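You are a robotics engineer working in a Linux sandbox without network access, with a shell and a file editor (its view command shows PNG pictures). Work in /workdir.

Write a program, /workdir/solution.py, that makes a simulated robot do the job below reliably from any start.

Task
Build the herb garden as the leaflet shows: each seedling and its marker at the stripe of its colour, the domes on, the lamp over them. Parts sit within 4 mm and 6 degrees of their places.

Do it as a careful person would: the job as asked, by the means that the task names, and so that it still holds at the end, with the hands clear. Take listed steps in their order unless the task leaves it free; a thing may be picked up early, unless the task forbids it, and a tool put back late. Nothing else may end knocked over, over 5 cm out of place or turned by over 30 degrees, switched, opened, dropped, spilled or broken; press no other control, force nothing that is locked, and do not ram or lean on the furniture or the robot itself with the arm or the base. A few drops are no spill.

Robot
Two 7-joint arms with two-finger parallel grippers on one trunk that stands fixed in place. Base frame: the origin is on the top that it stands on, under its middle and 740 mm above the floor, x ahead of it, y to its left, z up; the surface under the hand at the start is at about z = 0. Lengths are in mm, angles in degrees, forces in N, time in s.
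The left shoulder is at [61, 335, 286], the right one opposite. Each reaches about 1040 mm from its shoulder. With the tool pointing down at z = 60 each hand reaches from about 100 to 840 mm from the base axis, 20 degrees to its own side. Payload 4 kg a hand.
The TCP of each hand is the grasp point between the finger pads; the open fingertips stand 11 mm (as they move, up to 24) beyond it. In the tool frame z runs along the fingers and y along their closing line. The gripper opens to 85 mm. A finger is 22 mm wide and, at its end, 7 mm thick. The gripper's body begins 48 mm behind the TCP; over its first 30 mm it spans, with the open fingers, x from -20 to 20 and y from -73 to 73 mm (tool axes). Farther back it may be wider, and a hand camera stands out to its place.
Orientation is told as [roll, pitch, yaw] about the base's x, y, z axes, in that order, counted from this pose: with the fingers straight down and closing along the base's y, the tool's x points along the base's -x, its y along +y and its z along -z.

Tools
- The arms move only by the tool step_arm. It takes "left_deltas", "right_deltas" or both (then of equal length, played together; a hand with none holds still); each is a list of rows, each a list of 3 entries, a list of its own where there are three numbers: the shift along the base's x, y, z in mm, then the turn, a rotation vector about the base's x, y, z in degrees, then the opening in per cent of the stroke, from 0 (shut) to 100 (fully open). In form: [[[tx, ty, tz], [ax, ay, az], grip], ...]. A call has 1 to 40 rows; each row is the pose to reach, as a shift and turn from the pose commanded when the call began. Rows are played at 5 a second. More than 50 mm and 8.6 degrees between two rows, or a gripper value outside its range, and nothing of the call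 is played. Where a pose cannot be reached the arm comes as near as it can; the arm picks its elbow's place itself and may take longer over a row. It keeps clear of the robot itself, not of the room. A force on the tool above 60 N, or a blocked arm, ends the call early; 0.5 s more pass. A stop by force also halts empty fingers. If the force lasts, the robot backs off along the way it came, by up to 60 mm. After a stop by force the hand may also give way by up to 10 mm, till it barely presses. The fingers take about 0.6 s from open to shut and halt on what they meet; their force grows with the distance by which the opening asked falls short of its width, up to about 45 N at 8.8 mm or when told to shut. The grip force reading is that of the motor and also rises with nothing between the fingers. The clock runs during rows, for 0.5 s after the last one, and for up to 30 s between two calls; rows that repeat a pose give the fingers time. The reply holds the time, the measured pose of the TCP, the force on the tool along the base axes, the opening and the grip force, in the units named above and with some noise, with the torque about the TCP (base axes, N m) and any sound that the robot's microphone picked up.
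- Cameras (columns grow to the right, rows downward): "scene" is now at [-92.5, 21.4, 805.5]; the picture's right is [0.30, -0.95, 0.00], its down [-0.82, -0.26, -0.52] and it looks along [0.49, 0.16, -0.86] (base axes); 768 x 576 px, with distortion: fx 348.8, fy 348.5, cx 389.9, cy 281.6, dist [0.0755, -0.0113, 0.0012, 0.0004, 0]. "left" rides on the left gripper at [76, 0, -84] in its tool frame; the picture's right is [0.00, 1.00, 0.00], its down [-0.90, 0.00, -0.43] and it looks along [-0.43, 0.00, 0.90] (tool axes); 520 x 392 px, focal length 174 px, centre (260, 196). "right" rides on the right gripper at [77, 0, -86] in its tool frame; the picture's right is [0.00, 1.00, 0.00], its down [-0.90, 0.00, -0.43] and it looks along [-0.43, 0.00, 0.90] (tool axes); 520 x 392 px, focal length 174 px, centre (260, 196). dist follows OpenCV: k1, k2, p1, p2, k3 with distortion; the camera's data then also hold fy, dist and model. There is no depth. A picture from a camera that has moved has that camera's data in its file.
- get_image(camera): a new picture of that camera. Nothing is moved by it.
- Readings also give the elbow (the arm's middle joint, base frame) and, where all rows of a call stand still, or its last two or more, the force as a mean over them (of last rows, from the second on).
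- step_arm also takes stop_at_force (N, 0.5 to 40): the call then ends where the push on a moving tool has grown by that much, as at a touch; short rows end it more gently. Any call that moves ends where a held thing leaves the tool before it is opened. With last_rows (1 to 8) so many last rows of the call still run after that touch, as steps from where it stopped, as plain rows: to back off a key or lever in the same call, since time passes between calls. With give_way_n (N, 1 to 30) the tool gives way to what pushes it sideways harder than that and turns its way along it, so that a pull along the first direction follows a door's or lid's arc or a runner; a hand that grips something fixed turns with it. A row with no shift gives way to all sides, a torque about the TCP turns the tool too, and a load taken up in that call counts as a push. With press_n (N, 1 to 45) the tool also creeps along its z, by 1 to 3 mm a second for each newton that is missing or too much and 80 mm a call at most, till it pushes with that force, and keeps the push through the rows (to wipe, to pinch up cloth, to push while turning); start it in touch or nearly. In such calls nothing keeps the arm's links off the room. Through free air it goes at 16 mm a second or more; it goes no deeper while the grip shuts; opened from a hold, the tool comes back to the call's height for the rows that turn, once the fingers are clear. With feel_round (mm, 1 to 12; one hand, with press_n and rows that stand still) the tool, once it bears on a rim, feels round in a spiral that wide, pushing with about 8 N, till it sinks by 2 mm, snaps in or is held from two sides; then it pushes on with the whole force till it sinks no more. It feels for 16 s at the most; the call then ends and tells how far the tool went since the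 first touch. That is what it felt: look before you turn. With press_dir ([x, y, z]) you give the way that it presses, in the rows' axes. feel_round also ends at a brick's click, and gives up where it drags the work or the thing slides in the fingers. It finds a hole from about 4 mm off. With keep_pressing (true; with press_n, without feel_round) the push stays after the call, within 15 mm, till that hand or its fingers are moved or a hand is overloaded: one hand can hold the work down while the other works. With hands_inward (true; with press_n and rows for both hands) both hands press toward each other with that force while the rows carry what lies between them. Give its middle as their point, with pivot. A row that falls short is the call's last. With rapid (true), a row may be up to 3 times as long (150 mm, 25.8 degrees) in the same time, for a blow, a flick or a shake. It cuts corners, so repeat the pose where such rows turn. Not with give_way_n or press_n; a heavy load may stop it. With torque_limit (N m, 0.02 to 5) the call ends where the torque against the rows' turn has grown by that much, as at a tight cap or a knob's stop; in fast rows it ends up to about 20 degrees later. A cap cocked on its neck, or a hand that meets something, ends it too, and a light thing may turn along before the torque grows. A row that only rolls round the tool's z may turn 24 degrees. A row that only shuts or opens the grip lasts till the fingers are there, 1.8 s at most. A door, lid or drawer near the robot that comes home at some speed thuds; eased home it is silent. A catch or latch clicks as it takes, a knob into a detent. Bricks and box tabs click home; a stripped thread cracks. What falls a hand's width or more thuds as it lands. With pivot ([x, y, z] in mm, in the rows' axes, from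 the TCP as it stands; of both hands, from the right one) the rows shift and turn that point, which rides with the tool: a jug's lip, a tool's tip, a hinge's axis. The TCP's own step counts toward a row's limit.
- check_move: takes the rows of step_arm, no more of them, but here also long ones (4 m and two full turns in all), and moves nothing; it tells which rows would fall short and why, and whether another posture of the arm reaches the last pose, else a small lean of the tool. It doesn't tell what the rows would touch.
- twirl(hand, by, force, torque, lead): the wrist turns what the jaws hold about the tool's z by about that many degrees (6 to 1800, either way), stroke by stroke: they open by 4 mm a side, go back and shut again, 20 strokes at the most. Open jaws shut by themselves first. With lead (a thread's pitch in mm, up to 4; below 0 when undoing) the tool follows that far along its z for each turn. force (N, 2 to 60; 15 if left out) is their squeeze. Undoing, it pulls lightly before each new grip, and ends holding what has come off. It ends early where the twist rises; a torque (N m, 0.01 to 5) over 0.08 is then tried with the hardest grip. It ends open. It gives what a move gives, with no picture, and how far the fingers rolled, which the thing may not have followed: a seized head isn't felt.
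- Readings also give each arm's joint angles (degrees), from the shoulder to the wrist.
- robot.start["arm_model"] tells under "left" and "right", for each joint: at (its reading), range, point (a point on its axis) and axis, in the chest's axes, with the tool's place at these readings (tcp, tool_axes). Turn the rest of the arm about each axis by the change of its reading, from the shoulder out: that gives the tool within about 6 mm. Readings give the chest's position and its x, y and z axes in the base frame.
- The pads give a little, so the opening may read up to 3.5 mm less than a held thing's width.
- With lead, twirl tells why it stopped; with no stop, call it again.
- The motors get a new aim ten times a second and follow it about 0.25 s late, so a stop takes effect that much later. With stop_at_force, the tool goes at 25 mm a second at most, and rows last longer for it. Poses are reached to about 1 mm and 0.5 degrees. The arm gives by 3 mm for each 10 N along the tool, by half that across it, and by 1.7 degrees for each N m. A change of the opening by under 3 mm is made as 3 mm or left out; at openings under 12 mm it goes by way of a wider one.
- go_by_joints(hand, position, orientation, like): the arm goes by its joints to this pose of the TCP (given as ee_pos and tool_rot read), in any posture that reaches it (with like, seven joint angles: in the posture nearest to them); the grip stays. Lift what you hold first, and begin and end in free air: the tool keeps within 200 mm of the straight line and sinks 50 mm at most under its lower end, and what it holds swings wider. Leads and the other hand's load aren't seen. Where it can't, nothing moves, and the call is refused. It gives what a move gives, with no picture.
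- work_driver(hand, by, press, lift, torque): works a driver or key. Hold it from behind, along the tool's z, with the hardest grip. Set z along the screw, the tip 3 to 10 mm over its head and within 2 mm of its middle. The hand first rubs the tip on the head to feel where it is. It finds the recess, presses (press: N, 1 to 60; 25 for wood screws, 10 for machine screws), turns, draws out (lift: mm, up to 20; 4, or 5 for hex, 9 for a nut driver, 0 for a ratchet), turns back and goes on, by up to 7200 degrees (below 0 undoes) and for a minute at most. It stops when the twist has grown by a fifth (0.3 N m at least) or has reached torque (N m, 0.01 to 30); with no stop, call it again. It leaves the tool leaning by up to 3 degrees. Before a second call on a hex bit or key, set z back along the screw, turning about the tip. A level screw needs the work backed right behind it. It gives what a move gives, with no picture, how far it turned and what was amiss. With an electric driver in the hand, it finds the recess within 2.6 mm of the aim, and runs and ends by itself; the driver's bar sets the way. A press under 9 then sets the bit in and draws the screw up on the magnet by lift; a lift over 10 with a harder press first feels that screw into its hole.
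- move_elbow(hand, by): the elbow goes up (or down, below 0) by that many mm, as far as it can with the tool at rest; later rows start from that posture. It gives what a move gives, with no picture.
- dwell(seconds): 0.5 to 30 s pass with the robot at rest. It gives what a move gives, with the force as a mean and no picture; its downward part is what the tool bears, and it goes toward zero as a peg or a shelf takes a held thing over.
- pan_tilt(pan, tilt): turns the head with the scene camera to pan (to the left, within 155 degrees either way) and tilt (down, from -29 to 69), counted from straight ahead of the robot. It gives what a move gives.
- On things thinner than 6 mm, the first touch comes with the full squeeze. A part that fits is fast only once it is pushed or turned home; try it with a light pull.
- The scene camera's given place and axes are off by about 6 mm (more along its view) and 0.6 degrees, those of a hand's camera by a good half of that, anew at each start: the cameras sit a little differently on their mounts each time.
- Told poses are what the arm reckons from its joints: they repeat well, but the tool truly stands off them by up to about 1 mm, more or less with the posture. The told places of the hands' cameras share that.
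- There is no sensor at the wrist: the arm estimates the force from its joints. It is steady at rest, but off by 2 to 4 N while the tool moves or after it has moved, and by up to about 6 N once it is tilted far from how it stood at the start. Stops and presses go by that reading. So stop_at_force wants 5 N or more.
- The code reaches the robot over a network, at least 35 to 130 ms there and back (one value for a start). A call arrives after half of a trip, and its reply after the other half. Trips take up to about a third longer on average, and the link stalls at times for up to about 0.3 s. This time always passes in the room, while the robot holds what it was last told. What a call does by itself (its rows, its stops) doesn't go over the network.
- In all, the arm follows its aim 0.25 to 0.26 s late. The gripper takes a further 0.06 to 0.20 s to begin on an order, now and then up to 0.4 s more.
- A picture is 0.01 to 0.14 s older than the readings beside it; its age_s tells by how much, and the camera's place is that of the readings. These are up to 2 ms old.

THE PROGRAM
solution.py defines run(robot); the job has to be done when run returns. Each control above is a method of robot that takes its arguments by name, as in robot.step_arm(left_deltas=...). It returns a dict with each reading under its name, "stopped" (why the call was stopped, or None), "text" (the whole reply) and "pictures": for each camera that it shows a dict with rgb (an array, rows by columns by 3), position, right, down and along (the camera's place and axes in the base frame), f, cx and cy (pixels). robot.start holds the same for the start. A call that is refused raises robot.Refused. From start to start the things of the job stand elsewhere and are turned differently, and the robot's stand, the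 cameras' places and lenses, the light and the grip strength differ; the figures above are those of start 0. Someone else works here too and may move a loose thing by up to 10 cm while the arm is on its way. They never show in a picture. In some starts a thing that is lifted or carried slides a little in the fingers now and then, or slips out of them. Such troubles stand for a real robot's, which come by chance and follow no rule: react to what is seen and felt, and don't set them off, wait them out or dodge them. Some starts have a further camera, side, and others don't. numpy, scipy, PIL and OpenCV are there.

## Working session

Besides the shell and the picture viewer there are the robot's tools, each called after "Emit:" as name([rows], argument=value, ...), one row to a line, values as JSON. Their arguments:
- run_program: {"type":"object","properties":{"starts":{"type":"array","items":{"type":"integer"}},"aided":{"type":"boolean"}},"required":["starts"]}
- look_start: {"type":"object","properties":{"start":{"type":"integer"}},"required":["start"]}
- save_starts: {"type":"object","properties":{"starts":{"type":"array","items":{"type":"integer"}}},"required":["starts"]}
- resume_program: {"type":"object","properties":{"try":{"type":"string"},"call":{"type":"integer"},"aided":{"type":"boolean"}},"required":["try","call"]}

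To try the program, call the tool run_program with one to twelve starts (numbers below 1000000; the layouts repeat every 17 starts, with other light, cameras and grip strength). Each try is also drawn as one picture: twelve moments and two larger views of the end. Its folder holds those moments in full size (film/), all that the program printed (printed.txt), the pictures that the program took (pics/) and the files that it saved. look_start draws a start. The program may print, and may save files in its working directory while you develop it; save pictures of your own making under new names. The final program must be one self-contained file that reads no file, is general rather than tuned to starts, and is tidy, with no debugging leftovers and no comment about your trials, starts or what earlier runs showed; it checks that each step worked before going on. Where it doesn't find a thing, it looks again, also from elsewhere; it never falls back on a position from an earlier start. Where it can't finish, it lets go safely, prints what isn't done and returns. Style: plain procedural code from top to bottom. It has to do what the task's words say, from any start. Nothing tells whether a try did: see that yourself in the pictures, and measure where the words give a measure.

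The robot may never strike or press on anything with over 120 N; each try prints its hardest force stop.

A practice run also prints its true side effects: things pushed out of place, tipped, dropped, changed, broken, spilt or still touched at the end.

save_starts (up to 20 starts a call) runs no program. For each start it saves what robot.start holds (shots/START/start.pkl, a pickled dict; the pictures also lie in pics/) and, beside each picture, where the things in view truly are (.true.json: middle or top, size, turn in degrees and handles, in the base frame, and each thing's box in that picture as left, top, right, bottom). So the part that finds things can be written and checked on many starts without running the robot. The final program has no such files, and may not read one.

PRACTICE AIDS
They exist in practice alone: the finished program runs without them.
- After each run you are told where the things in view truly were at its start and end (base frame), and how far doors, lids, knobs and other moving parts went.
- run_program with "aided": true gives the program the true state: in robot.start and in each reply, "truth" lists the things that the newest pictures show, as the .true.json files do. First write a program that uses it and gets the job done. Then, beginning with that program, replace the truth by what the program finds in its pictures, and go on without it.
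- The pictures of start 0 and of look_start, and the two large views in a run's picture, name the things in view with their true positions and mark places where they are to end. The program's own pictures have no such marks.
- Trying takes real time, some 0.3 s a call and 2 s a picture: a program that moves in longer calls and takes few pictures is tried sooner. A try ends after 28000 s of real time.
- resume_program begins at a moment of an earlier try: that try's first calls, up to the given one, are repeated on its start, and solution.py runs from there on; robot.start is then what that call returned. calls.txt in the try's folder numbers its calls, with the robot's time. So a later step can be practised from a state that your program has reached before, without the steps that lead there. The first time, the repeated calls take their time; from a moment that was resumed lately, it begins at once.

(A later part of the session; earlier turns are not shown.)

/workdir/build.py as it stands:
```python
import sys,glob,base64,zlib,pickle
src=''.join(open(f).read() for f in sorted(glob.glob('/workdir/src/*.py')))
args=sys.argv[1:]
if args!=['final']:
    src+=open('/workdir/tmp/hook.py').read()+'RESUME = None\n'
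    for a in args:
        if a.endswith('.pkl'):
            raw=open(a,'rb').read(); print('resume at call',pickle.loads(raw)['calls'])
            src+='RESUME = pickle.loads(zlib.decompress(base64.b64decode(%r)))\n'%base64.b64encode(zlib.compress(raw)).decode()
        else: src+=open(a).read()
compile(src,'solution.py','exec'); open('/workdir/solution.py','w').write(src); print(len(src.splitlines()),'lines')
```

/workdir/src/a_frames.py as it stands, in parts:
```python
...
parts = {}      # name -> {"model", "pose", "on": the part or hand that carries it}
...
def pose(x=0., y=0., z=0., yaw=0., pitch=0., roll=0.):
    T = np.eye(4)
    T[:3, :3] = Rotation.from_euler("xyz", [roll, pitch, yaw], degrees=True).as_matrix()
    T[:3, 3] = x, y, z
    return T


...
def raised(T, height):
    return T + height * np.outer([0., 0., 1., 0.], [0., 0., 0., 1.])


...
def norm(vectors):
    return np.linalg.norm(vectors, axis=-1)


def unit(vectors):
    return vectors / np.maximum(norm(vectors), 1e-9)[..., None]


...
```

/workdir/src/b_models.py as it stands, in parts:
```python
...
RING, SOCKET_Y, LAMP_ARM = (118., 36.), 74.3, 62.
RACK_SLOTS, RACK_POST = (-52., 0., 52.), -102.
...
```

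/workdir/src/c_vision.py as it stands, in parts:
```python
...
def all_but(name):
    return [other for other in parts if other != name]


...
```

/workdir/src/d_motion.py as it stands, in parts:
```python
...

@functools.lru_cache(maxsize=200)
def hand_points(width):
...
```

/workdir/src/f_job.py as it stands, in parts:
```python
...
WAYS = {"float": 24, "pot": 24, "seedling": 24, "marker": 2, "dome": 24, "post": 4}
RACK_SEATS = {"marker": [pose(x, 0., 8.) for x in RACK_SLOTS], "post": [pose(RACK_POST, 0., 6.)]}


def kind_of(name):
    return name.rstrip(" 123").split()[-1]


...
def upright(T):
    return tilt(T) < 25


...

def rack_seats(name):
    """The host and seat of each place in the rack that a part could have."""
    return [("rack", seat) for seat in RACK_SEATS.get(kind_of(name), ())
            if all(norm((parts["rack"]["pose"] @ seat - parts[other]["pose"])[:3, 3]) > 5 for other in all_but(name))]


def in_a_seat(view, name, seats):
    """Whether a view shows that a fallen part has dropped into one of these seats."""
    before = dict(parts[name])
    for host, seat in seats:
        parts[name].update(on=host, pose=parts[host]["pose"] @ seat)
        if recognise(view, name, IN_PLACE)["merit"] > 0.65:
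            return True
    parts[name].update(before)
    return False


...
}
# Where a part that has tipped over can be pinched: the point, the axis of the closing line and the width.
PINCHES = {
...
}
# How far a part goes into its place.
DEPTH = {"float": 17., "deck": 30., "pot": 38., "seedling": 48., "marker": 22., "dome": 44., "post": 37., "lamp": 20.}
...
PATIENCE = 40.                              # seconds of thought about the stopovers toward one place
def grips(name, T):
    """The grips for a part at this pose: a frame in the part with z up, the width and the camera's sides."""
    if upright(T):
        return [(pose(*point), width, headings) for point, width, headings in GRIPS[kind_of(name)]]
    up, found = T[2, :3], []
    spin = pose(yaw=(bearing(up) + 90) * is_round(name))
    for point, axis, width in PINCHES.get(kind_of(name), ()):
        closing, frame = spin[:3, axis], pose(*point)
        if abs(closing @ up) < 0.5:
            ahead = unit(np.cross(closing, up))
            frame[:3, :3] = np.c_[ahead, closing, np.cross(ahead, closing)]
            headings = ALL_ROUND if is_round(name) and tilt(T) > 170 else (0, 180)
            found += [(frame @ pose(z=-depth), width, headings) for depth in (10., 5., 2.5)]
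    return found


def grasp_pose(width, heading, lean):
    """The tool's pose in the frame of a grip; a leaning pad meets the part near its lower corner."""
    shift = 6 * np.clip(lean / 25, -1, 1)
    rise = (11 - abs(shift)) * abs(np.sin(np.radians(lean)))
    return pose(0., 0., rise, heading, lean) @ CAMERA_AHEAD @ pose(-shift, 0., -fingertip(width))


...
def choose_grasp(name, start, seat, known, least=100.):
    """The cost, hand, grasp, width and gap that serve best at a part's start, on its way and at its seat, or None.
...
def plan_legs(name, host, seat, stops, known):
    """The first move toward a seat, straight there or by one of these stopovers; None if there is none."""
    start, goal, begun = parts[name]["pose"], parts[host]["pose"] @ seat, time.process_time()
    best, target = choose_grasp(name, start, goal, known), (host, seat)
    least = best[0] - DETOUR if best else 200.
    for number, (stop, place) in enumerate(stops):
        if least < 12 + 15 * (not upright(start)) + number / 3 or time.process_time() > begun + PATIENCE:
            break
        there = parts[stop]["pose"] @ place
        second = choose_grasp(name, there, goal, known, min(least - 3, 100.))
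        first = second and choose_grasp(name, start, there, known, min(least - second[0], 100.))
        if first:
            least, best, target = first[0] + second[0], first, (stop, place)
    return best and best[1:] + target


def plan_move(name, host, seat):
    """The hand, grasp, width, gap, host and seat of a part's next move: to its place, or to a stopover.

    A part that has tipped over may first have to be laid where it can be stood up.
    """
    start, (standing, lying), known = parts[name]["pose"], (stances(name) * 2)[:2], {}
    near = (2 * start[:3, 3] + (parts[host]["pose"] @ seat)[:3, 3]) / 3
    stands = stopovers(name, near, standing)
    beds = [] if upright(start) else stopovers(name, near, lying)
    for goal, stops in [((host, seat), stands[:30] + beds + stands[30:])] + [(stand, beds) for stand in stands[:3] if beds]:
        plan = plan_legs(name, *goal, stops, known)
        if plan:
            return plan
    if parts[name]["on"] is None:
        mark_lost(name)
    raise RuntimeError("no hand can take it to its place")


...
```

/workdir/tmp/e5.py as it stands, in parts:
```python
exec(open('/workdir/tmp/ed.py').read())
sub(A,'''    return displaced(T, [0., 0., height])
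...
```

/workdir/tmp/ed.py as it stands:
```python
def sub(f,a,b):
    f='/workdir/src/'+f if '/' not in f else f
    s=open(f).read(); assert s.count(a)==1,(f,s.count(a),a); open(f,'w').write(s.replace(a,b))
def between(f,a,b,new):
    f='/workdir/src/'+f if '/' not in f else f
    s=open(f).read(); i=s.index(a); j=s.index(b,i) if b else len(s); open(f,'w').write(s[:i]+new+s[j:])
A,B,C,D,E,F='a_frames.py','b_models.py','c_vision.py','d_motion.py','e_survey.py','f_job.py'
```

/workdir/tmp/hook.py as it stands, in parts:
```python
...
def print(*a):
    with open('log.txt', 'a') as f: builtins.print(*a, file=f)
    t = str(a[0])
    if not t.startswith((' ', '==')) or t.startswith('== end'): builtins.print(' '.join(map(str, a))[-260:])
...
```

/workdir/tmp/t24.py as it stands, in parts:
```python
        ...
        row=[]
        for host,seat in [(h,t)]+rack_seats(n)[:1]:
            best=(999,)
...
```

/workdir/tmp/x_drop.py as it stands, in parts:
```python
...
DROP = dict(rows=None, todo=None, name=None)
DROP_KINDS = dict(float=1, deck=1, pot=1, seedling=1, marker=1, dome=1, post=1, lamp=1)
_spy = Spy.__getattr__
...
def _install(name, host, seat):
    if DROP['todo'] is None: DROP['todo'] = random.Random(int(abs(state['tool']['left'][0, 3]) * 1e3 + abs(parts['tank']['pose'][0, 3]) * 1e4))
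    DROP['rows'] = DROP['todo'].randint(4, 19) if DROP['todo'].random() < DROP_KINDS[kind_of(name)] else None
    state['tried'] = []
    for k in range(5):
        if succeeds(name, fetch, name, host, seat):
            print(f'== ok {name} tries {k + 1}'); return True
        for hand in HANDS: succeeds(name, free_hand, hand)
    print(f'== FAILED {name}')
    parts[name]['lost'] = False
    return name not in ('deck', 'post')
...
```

```bash
cd /workdir && for s in 50 62 66 58; do echo "--- $s"; grep -B4 -A1 "slipped" runs/022_start$s/log.txt | cut -c1-200; done; ls runs/022_start50 | head -8; ls runs/022_start50/film
```

```text
--- 50
  #227 step r t430 n2 [449.2, 169.2, 63.4] [-0.2, -29.9, 91.5] F[0.8, -0.4, 2.5] w19.8 f0.1 q[51, 49, 17, 91, -64, 39, -80] 
  #228 step r t432 n2 [449.7, 169.2, 63.2] [-0.4, -30.4, 91.6] F[1.0, 0.4, 1.7] w3.8 f23.7 q[51, 49, 16, 91, -65, 38, -79] 
  #229 step r t434 n6 [449.4, 169.0, 123.1] [-0.3, -30.0, 91.5] F[-0.3, 0.3, 1.7] w3.8 f23.0 q[53, 43, 20, 89, -58, 44, -88] 
  #230 step r t436 n29 [267.7, 116.9, 179.4] [-0.6, -30.1, 138.8] F[0.3, 0.8, 0.2] w0.0 f22.1 q[55, 32, 12, 97, -43, 62, -61] stopped in row 10 (right hand): the held thing left the tool; the commande
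thyme marker: it has slipped out of the fingers
  #231 step r t438 n6 [267.2, 116.3, 239.4] [-0.5, -30.1, 138.7] F[1.1, 0.1, 0.2] w0.0 f21.9 q[56, 28, 14, 92, -39, 69, -68] 
--- 62
  #284 step l t621 n2 [393.1, 492.7, 62.1] [-0.3, -45.0, 92.3] F[-3.1, 0.8, -1.8] w20.0 f0.0 q[8, 44, -1, 126, 70, 48, 13] 
  #285 step l t622 n2 [393.1, 492.7, 62.1] [-0.8, -45.1, 92.7] F[-3.0, 0.4, -0.4] w4.0 f27.8 q[8, 44, -1, 126, 70, 48, 12] 
  #286 step l t624 n6 [392.9, 492.4, 122.6] [-0.7, -45.0, 92.7] F[-2.2, 0.6, -2.6] w4.0 f28.6 q[7, 34, -3, 126, 63, 54, 24] 
  #287 step l t627 n39 [404.9, 539.7, 283.1] [-0.8, -44.9, 128.5] F[0.9, -0.8, -0.9] w0.0 f25.6 q[-4, 29, 2, 90, 36, 89, 47] stopped in row 13 (left hand): the held thing left the tool; the commanded 
basil marker: it has slipped out of the fingers
  #288 step l t630 n10 [408.6, 528.4, 222.1] [0.0, 0.2, 119.8] F[0.1, -0.1, 0.9] w85.1 f0.2 q[-33, 18, -4, 102, 1, 60, 89] 
--- 66
    rec thyme marker sp0.8 m0.82 s0.86 n51 d[0.2, 0.1, -0.0, -0.1, -0.3, -0.1]
  #226 step l t466 n2 [425.9, 426.2, 62.8] [-0.7, -30.2, 75.8] F[-1.4, -0.6, 1.0] w20.1 f0.1 q[-1, 36, -14, 128, 74, 40, 26] 
  #227 step l t467 n2 [425.9, 426.2, 63.0] [-0.7, -30.3, 75.8] F[-1.5, -0.9, 1.1] w3.9 f22.0 q[-1, 36, -14, 128, 74, 40, 26] 
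  #228 step l t469 n6 [425.9, 426.0, 123.1] [-0.8, -30.2, 75.8] F[-0.3, -1.0, -0.2] w0.0 f20.8 q[-5, 27, -18, 126, 61, 45, 42] stopped in row 6 (left hand): the held thing left the tool; the commanded
thyme marker: it has slipped out of the fingers
  #229 step l t471 n6 [425.8, 425.9, 183.2] [-0.8, -30.2, 75.7] F[-0.7, -1.5, 0.5] w0.0 f20.9 q[-8, 19, -22, 122, 50, 52, 56] 
--- 58
  #71 step l t190 n2 [258.1, 566.1, 34.6] [0.1, -15.1, 149.8] F[-1.0, -0.3, 0.4] w22.1 f0.1 q[-30, 34, 9, 128, 21, 25, 48] 
  #72 step l t191 n2 [258.3, 565.8, 34.7] [0.0, -15.1, 149.8] F[-1.6, 0.0, 0.9] w6.0 f42.1 q[-29, 34, 9, 128, 21, 25, 48] 
  #73 step l t193 n6 [258.7, 565.5, 94.4] [-0.2, -14.9, 149.9] F[0.0, 1.0, -0.5] w6.0 f42.3 q[-31, 25, 7, 126, 19, 36, 52] 
  #74 step l t195 n14 [279.2, 536.6, 141.3] [-0.2, -15.0, 150.3] F[-3.1, -0.2, -0.2] w0.0 f34.2 q[-27, 19, 4, 122, 16, 48, 49] stopped in row 5 (left hand): the held thing left the tool; the commanded
deck: it has slipped out of the fingers
  #75 step l t196 n6 [279.2, 536.2, 201.4] [-0.3, -14.8, 150.4] F[-1.6, -0.5, -0.1] w0.0 f34.8 q[-27, 12, 4, 117, 14, 59, 52] 
--
  #186 step r t390 n2 [313.1, -240.7, 73.6] [-0.1, -15.2, 150.8] F[0.0, 2.1, 0.7] w54.1 f0.1 q[43, 34, 48, 129, -43, 51, 8] 
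  #187 step r t391 n2 [314.0, -240.4, 74.0] [0.2, -14.8, 150.8] F[0.5, 1.5, -0.1] w36.8 f43.1 q[44, 34, 48, 129, -42, 50, 7] 
  #188 step r t393 n6 [313.4, -240.9, 134.1] [0.2, -14.8, 150.8] F[0.7, 0.6, 1.4] w34.5 f2.3 q[50, 26, 54, 125, -32, 58, -4] 
  #189 step r t394 n18 [313.7, -241.0, 142.9] [0.1, -14.7, 150.8] F[0.8, -0.9, 0.7] w0.0 f34.8 q[51, 24, 55, 124, -30, 59, -5] stopped in row 1 (right hand): the held thing left the tool; the commande
thyme seedling: it has slipped out of the fingers
  #190 step r t395 n6 [313.7, -241.3, 203.6] [0.1, -14.7, 150.8] F[0.0, 0.7, 2.5] w0.0 f34.2 q[56, 16, 59, 119, -21, 68, -15] 
calls.txt
film
film.png
log.txt
pics
printed.txt
s_basil_marker.pkl
s_basil_seedling.pkl
00_0s.png
01_28s.png
02_75s.png
03_97s.png
04_127s.png
05_156s.png
06_200s.png
07_236s.png
08_279s.png
09_331s.png
10_388s.png
11_453s.png
```

```bash
cd /workdir && python3 - <<'EOF'
import cv2,glob,numpy as np
ims=[]
for s in (50,62,66):
    f=sorted(glob.glob(f'runs/022_start{s}/film/*.png'))[-1]; im=cv2.imread(f); print(f,im.shape); ims.append(cv2.resize(im,(640,480)))
cv2.imwrite('tmp/a.png',np.hstack(ims))
EOF
for s in 50 62 66; do grep -A400 "slipped" runs/022_start$s/log.txt | grep -vE "^  #|^    rec" | cut -c1-160 | head -12; done
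```

```text
runs/022_start50/film/11_453s.png (400, 640, 3)
runs/022_start62/film/11_638s.png (400, 640, 3)
runs/022_start66/film/11_487s.png (400, 640, 3)
thyme marker: it has slipped out of the fingers
thyme marker: no hand can take it to its place
thyme marker: no hand can take it to its place
thyme marker: no hand can take it to its place
thyme marker: no hand can take it to its place
thyme marker: no hand can take it to its place
The herb garden is not finished: not done: thyme marker, chives marker, dome 1, dome 2, dome 3, post, lamp
== end t 453 wall 863
basil marker: it has slipped out of the fingers
basil marker: no hand can take it to its place
basil marker: no hand can take it to its place
basil marker: no hand can take it to its place
The herb garden is not finished: not done: basil marker, thyme marker, chives marker, dome 1, dome 2, dome 3, post, lamp
== end t 638 wall 1215
thyme marker: it has slipped out of the fingers
thyme marker: no hand can take it to its place
thyme marker: no hand can take it to its place
thyme marker: no hand can take it to its place
thyme marker: no hand can take it to its place
thyme marker: no hand can take it to its place
The herb garden is not finished: not done: thyme marker, chives marker, dome 1, dome 2, dome 3, post, lamp
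== end t 487 wall 932
```

View /workdir/tmp/a.png

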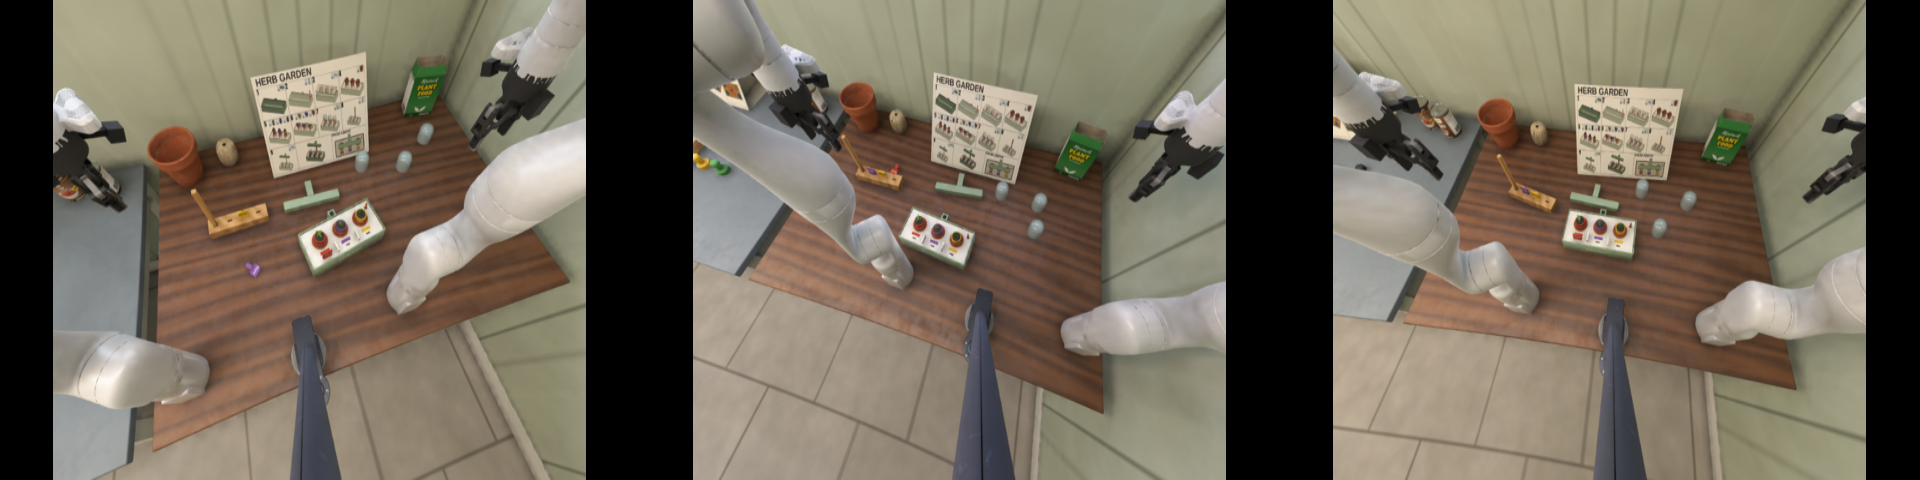

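```bash
cd /workdir && cp -r src src_bak4 && python3 - <<'EOF'
exec(open('tmp/ed.py').read())
sub(F,'''RACK_SEATS = {"marker": [pose(x, 0., 8.) for x in RACK_SLOTS], "post": [pose(RACK_POST, 0., 6.)]}
''','''# Where the parts that cannot stand by themselves can wait: in the rack, or a marker across the empty socket.
HOLDERS = {"marker": [("rack", pose(x, 0., 8.)) for x in RACK_SLOTS]
           + [("tank", pose(0., SOCKET_Y, 34.5, yaw)) for yaw in (0., 90.)],
           "post": [("rack", pose(RACK_POST, 0., 6.))]}
''')
between(F,'def rack_seats(name):','def in_a_seat','''def free_holders(name):
    """The host and seat of each holder in which a part could stand."""
    taken = np.array([parts[other]["pose"][:2, 3] for other in all_but(name)])
    return [(host, seat) for host, seat in HOLDERS.get(kind_of(name), ())
            if norm(taken - (parts[host]["pose"] @ seat)[:2, 3]).min() > 5]


''')
s=open('src/'+F).read().replace('rack_seats(','free_holders(').replace('RACK_SEATS','HOLDERS'); open('src/'+F,'w').write(s)
between(F,'# Where a part that has tipped over can be pinched','# How far a part goes','''# Where a part that has tipped over can be pinched: the point, the direction of the closing line and the width.
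X, Y, Z = np.eye(3)
PINCHES = {
    "float": [((0, 0, 50), X, 7.), ((0, 0, 8), X, 25.)],
    "pot": [((0, 0, 39.5), X, 56.), ((0, 0, 26), Z, 52.)],
    "seedling": [((0, 0, 46), X, 38.)],
    "marker": [((0, 0, 38), X, 32.4), ((0, 0, 38), Y, 4.), ((0, 0, 25.3), Z, 50.6), ((0, 0, 10), X, 13.2)]
    + [((side * x, 0, z), unit(side * X + slope * Z), width) for side in (-1, 1)
       for x, z, slope, width in ((0, 36.3, 0.4, 40.7), (0, 36.3, 0.9, 43.2), (1.1, 27.8, 2.1, 54.1))],
    "dome": [((0, 0, 22), X, 56.6)],
    "post": [((0, 0, z), axis, 14.) for z in (130, 60) for axis in (X, Y)],
    "lamp": [((0, LAMP_ARM, 12.5), X, 24.8)]
    + [((x, 0, 12.5), axis, width) for axis, width in ((Y, 32.), (Z, 25.)) for x in (32, -32)],
}
''')
sub(F,'closing, frame = spin[:3, axis], pose(*point)','closing, frame = spin[:3, :3] @ axis, pose(*point)')
EOF
grep -n "HOLDERS\|free_holders" src/*.py; (timeout 570 python3 tmp/t23.py 1 marker $(awk '{print $2}' tmp/layouts.txt | head -9) > tmp/o1.txt 2>&1 &) ; timeout 570 python3 tmp/t23.py 3 marker $(awk '{print $2}' tmp/layouts.txt | tail -8) > tmp/o2.txt 2>&1; sleep 3; cut -c1-190 tmp/o1.txt; cut -c1-190 tmp/o2.txt
```

```text
src/f_job.py:16:HOLDERS = {"marker": [("rack", pose(x, 0., 8.)) for x in RACK_SLOTS]
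src/f_job.py:150:def free_holders(name):
src/f_job.py:153:    return [(host, seat) for host, seat in HOLDERS.get(kind_of(name), ())
src/f_job.py:374:    if upright(stance) and kind_of(name) in HOLDERS:
src/f_job.py:375:        return free_holders(name)
src/f_job.py:575:    if 1.5 < abs(height - depth) < 8 and kind_of(name) in HOLDERS and host != "rack":
src/f_job.py:679:        find(lost, free_holders(lost) + [(host, seat)] * (lost == name))
022_start51 thyme marker [409.0, 400.0] tilt 96 dir 104 gap 25 OK 13s c63 left
022_start51 chives marker [203.0, 113.0] tilt 96 dir 105 gap 25 OK 41s c11 right VIA robot 96|c53 left
021_start52 chives marker [271.0, -41.0] tilt 96 dir 75 gap -4 FAIL 107s chives marker: no hand can take it to its place
022_start53 chives marker [328.0, 270.0] tilt 96 dir 93 gap 25 OK 21s c53 left VIA tank t 0|c11 left
021_start54 chives marker [448.0, -64.0] tilt 96 dir -21 gap 4 OK 60s c18 right VIA robot 96|c29 right VIA rack t 0|c6 right
021_start55 basil marker [447.0, 185.0] tilt 96 dir -134 gap 25 OK 46s c12 right VIA robot 96|c54 right
022_start60 chives marker [393.0, 32.0] tilt 96 dir 80 gap 9 OK 48s c33 left VIA robot 96|c52 right
022_start61 chives marker [394.0, 365.0] tilt 96 dir -115 gap 2 OK 47s c17 left VIA robot 96|c55 left
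022_start63 chives marker [387.0, 390.0] tilt 96 dir 156 gap 25 OK 48s c30 left VIA robot 96|c54 left
022_start47 basil marker [339.0, 288.0] tilt 96 dir -144 gap 10 OK 46s c17 left VIA robot 96|c59 right
022_start47 chives marker [405.0, 333.0] tilt 96 dir -136 gap 25 OK 48s c7 left VIA robot 96|c56 right
022_start65 chives marker [361.0, 30.0] tilt 96 dir 179 gap 5 OK 47s c26 right VIA robot 96|c50 right
022_start50 basil marker [327.0, -9.0] tilt 96 dir 135 gap 25 OK 11s c58 right
```

```bash
cd /workdir && pkill -f t23.py; timeout 500 python3 -m cProfile -o tmp/prof tmp/t23.py 3 marker runs/022_start60 2>&1 | cut -c1-150; python3 - <<'EOF'
import pstats
pstats.Stats('/workdir/tmp/prof').sort_stats('cumtime').print_stats(22)
EOF
```

```text
022_start60 chives marker [393.0, 32.0] tilt 96 dir 80 gap 9 OK 52s c33 left VIA robot 96|c52 right
Sun Dec 27 04:57:13 2026    /workdir/tmp/prof

         41850790 function calls (41834346 primitive calls) in 52.234 seconds

   Ordered by: cumulative time
   List reduced from 2408 to 22 due to restriction <22>

   ncalls  tottime  percall  cumtime  percall filename:lineno(function)
    400/1    0.036    0.000   52.237   52.237 {built-in method builtins.exec}
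        1    0.001    0.001   52.237   52.237 tmp/t23.py:1(<module>)
        1    0.000    0.000   51.643   51.643 <string>:1856(succeeds)
        1    0.000    0.000   51.643   51.643 <string>:1882(fetch)
        2    0.002    0.001   51.409   25.704 <string>:48(plan_move)
      136    0.317    0.002   50.638    0.372 <string>:1553(choose_grasp)
        2    0.000    0.000   49.568   24.784 <string>:1608(plan_move)
        2    0.003    0.001   48.804   24.402 <string>:1592(plan_legs)
    13477    0.621    0.000   29.501    0.002 <string>:911(margins)
    13091    0.042    0.000   29.021    0.002 <string>:1514(crowding)
    14191    5.748    0.000   20.407    0.001 <string>:881(room)
      136    0.154    0.001   20.396    0.150 <string>:1536(pairings)
      272    0.962    0.004   18.740    0.069 <string>:1497(grasps)
   332544    2.186    0.000   16.438    0.000 <string>:1490(grasp_pose)
   686650    8.565    0.000   12.032    0.000 <string>:25(pose)
    26954    0.967    0.000    6.153    0.000 <string>:896(arm_points)
    28278    1.382    0.000    5.546    0.000 <string>:273(posture)
   268714    0.217    0.000    3.396    0.000 <string>:58(inverse)
   898936    3.111    0.000    3.111    0.000 {method 'reduce' of 'numpy.ufunc' objects}
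```

```bash
cd /workdir && python3 - <<'EOF'
exec(open('tmp/ed.py').read())
sub(F,'def grasp_pose(width, heading, lean):','@functools.cache\ndef grasp_pose(width, heading, lean):')
sub(F,'''        if least < 12 + 15 * (not upright(start)) + number / 3 or time.process_time() > begun + PATIENCE:
            break
''','''        thought = time.process_time() - begun
        if least < 12 + number / 3 + (0. if upright(start) else 20 + 4 * thought) or thought > PATIENCE:
            break
''')
sub(D,'@functools.lru_cache(maxsize=200)','@functools.cache')
EOF
(timeout 570 python3 tmp/t23.py 1 marker $(awk '{print $2}' tmp/layouts.txt | head -9) > tmp/o1.txt 2>&1 &) ; timeout 570 python3 tmp/t23.py 3 marker $(awk '{print $2}' tmp/layouts.txt | tail -8) > tmp/o2.txt 2>&1; sleep 100; cut -c1-190 tmp/o1.txt; cut -c1-190 tmp/o2.txt
```

```text
022_start51 thyme marker [409.0, 400.0] tilt 96 dir 104 gap 25 OK 3s c63 left
022_start51 chives marker [203.0, 113.0] tilt 96 dir 105 gap 25 OK 12s c12 right VIA robot 96|c60 left
021_start52 chives marker [271.0, -41.0] tilt 96 dir 75 gap -4 FAIL 59s chives marker: no hand can take it to its place
022_start53 chives marker [328.0, 270.0] tilt 96 dir 93 gap 25 OK 5s c53 left VIA tank t 0|c11 left
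021_start54 chives marker [448.0, -64.0] tilt 96 dir -21 gap 4 OK 32s c18 right VIA robot 96|c29 right VIA rack t 0|c6 right
021_start55 basil marker [447.0, 185.0] tilt 96 dir -134 gap 25 OK 10s c6 left VIA robot 96|c61 right
021_start55 chives marker [366.0, -28.0] tilt 96 dir -131 gap -2 FAIL 47s chives marker: no hand can take it to its place
021_start56 chives marker [242.0, 263.0] tilt 96 dir -153 gap 25 OK 15s c15 left VIA robot 96|c37 left VIA rack t 0|c12 left
022_start60 chives marker [393.0, 32.0] tilt 96 dir 80 gap 9 OK 14s c33 left VIA robot 96|c52 right
022_start61 chives marker [394.0, 365.0] tilt 96 dir -115 gap 2 OK 17s c16 left VIA robot 96|c57 right VIA rack t 0|c3 left
022_start63 chives marker [387.0, 390.0] tilt 96 dir 156 gap 25 OK 20s c30 left VIA robot 96|c75 left
022_start47 basil marker [339.0, 288.0] tilt 96 dir -144 gap 10 OK 17s c17 left VIA robot 96|c59 right
022_start47 chives marker [405.0, 333.0] tilt 96 dir -136 gap 25 OK 13s c15 left VIA robot 96|c64 right
022_start65 chives marker [361.0, 30.0] tilt 96 dir 179 gap 5 OK 19s c24 right VIA robot 96|c71 left
022_start50 basil marker [327.0, -9.0] tilt 96 dir 135 gap 25 OK 3s c58 right
```

```bash
cd /workdir && pkill -f t23.py; python3 - <<'EOF'
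exec(open('tmp/ed.py').read())
sub(F,'''    for goal, stops in [((host, seat), stands[:30] + beds + stands[30:])] + [(stand, beds) for stand in stands[:3] if beds]:
        plan = plan_legs(name, *goal, stops, known)
''','''    goals = [((host, seat), stands[:30] + beds + stands[30:])] + [(stand, beds) for stand in stands[:5] if beds]
    for goal, stops in goals if upright(start) or choose_grasp(name, start, raised(start, 100.), known) else ():
        plan = plan_legs(name, *goal, stops, known)
''')
sub('/workdir/tmp/x_drop.py','DROP_KINDS = dict(float=1, deck=1, pot=1, seedling=1, marker=1, dome=1, post=1, lamp=1)','DROP_KINDS = dict(float=.25, deck=.15, pot=.08, seedling=.08, marker=1, dome=.08, post=.25, lamp=.2)')
sub('/workdir/tmp/x_drop.py','for k in range(5):','for k in range(4):')
EOF
(timeout 570 python3 tmp/t23.py 1 marker $(awk '{print $2}' tmp/layouts.txt | head -6) > tmp/o1.txt 2>&1 &) ; timeout 400 python3 tmp/t23.py 2 float,pot,lamp,post runs/021_start52 runs/022_start53 runs/022_start62 > tmp/o2.txt 2>&1; cut -c1-190 tmp/o1.txt; cut -c1-190 tmp/o2.txt
```

```text
022_start51 thyme marker [409.0, 400.0] tilt 96 dir 104 gap 25 OK 3s c63 left
022_start51 chives marker [203.0, 113.0] tilt 96 dir 105 gap 25 OK 12s c12 right VIA robot 96|c60 left
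021_start52 chives marker [271.0, -41.0] tilt 96 dir 75 gap -4 FAIL 3s chives marker: no hand can take it to its place
022_start53 chives marker [328.0, 270.0] tilt 96 dir 93 gap 25 OK 6s c53 left VIA tank t 0|c11 left
021_start54 chives marker [448.0, -64.0] tilt 96 dir -21 gap 4 OK 33s c18 right VIA robot 96|c29 right VIA rack t 0|c6 right
021_start55 basil marker [447.0, 185.0] tilt 96 dir -134 gap 25 OK 10s c6 left VIA robot 96|c61 right
021_start55 chives marker [366.0, -28.0] tilt 96 dir -131 gap -2 FAIL 3s chives marker: no hand can take it to its place
021_start52 float [413.0, 118.0] tilt 99 dir 126 gap 5 OK 16s c4 right VIA robot 99|c32 right VIA robott 0|c4 right
021_start52 pot 2 [554.0, -470.0] tilt 76 dir 112 gap 25 OK 2s c10 right VIA robott 0|c0 right
021_start52 post [347.0, 351.0] tilt 90 dir -132 gap 25 OK 1s c43 left
021_start52 lamp [369.0, -11.0] tilt 90 dir 2 gap 20 OK 5s c3 left VIA robot 90|c32 right
022_start53 float [135.0, 47.0] tilt 99 dir 128 gap 18 FAIL 1s float: no hand can take it to its place
022_start53 pot 1 [373.0, 37.0] tilt 76 dir -21 gap 25 OK 2s c17 right VIA robott 0|c2 right
022_start53 pot 2 [293.0, -295.0] tilt 76 dir -124 gap 25 OK 21s c12 left VIA robot 76|c16 left VIA robott 0|c4 right
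022_start53 post [351.0, 177.0] tilt 90 dir 40 gap 7 OK 1s c32 left
022_start53 lamp [438.0, 107.0] tilt 90 dir 136 gap 25 OK 2s c30 right VIA robott 0|c3 left
022_start62 float [328.0, 208.0] tilt 99 dir 51 gap 22 OK 2s c37 left VIA robott 0|c1 left
022_start62 pot 2 [72.0, 166.0] tilt 180 dir 6 gap 25 FAIL 33s c43 left VIA robot 76|pot 2: no free way for the left hand
```

```bash
cd /workdir && pkill -f t23.py; python3 build.py tmp/x_drop.py
```

```text
2075 lines
```

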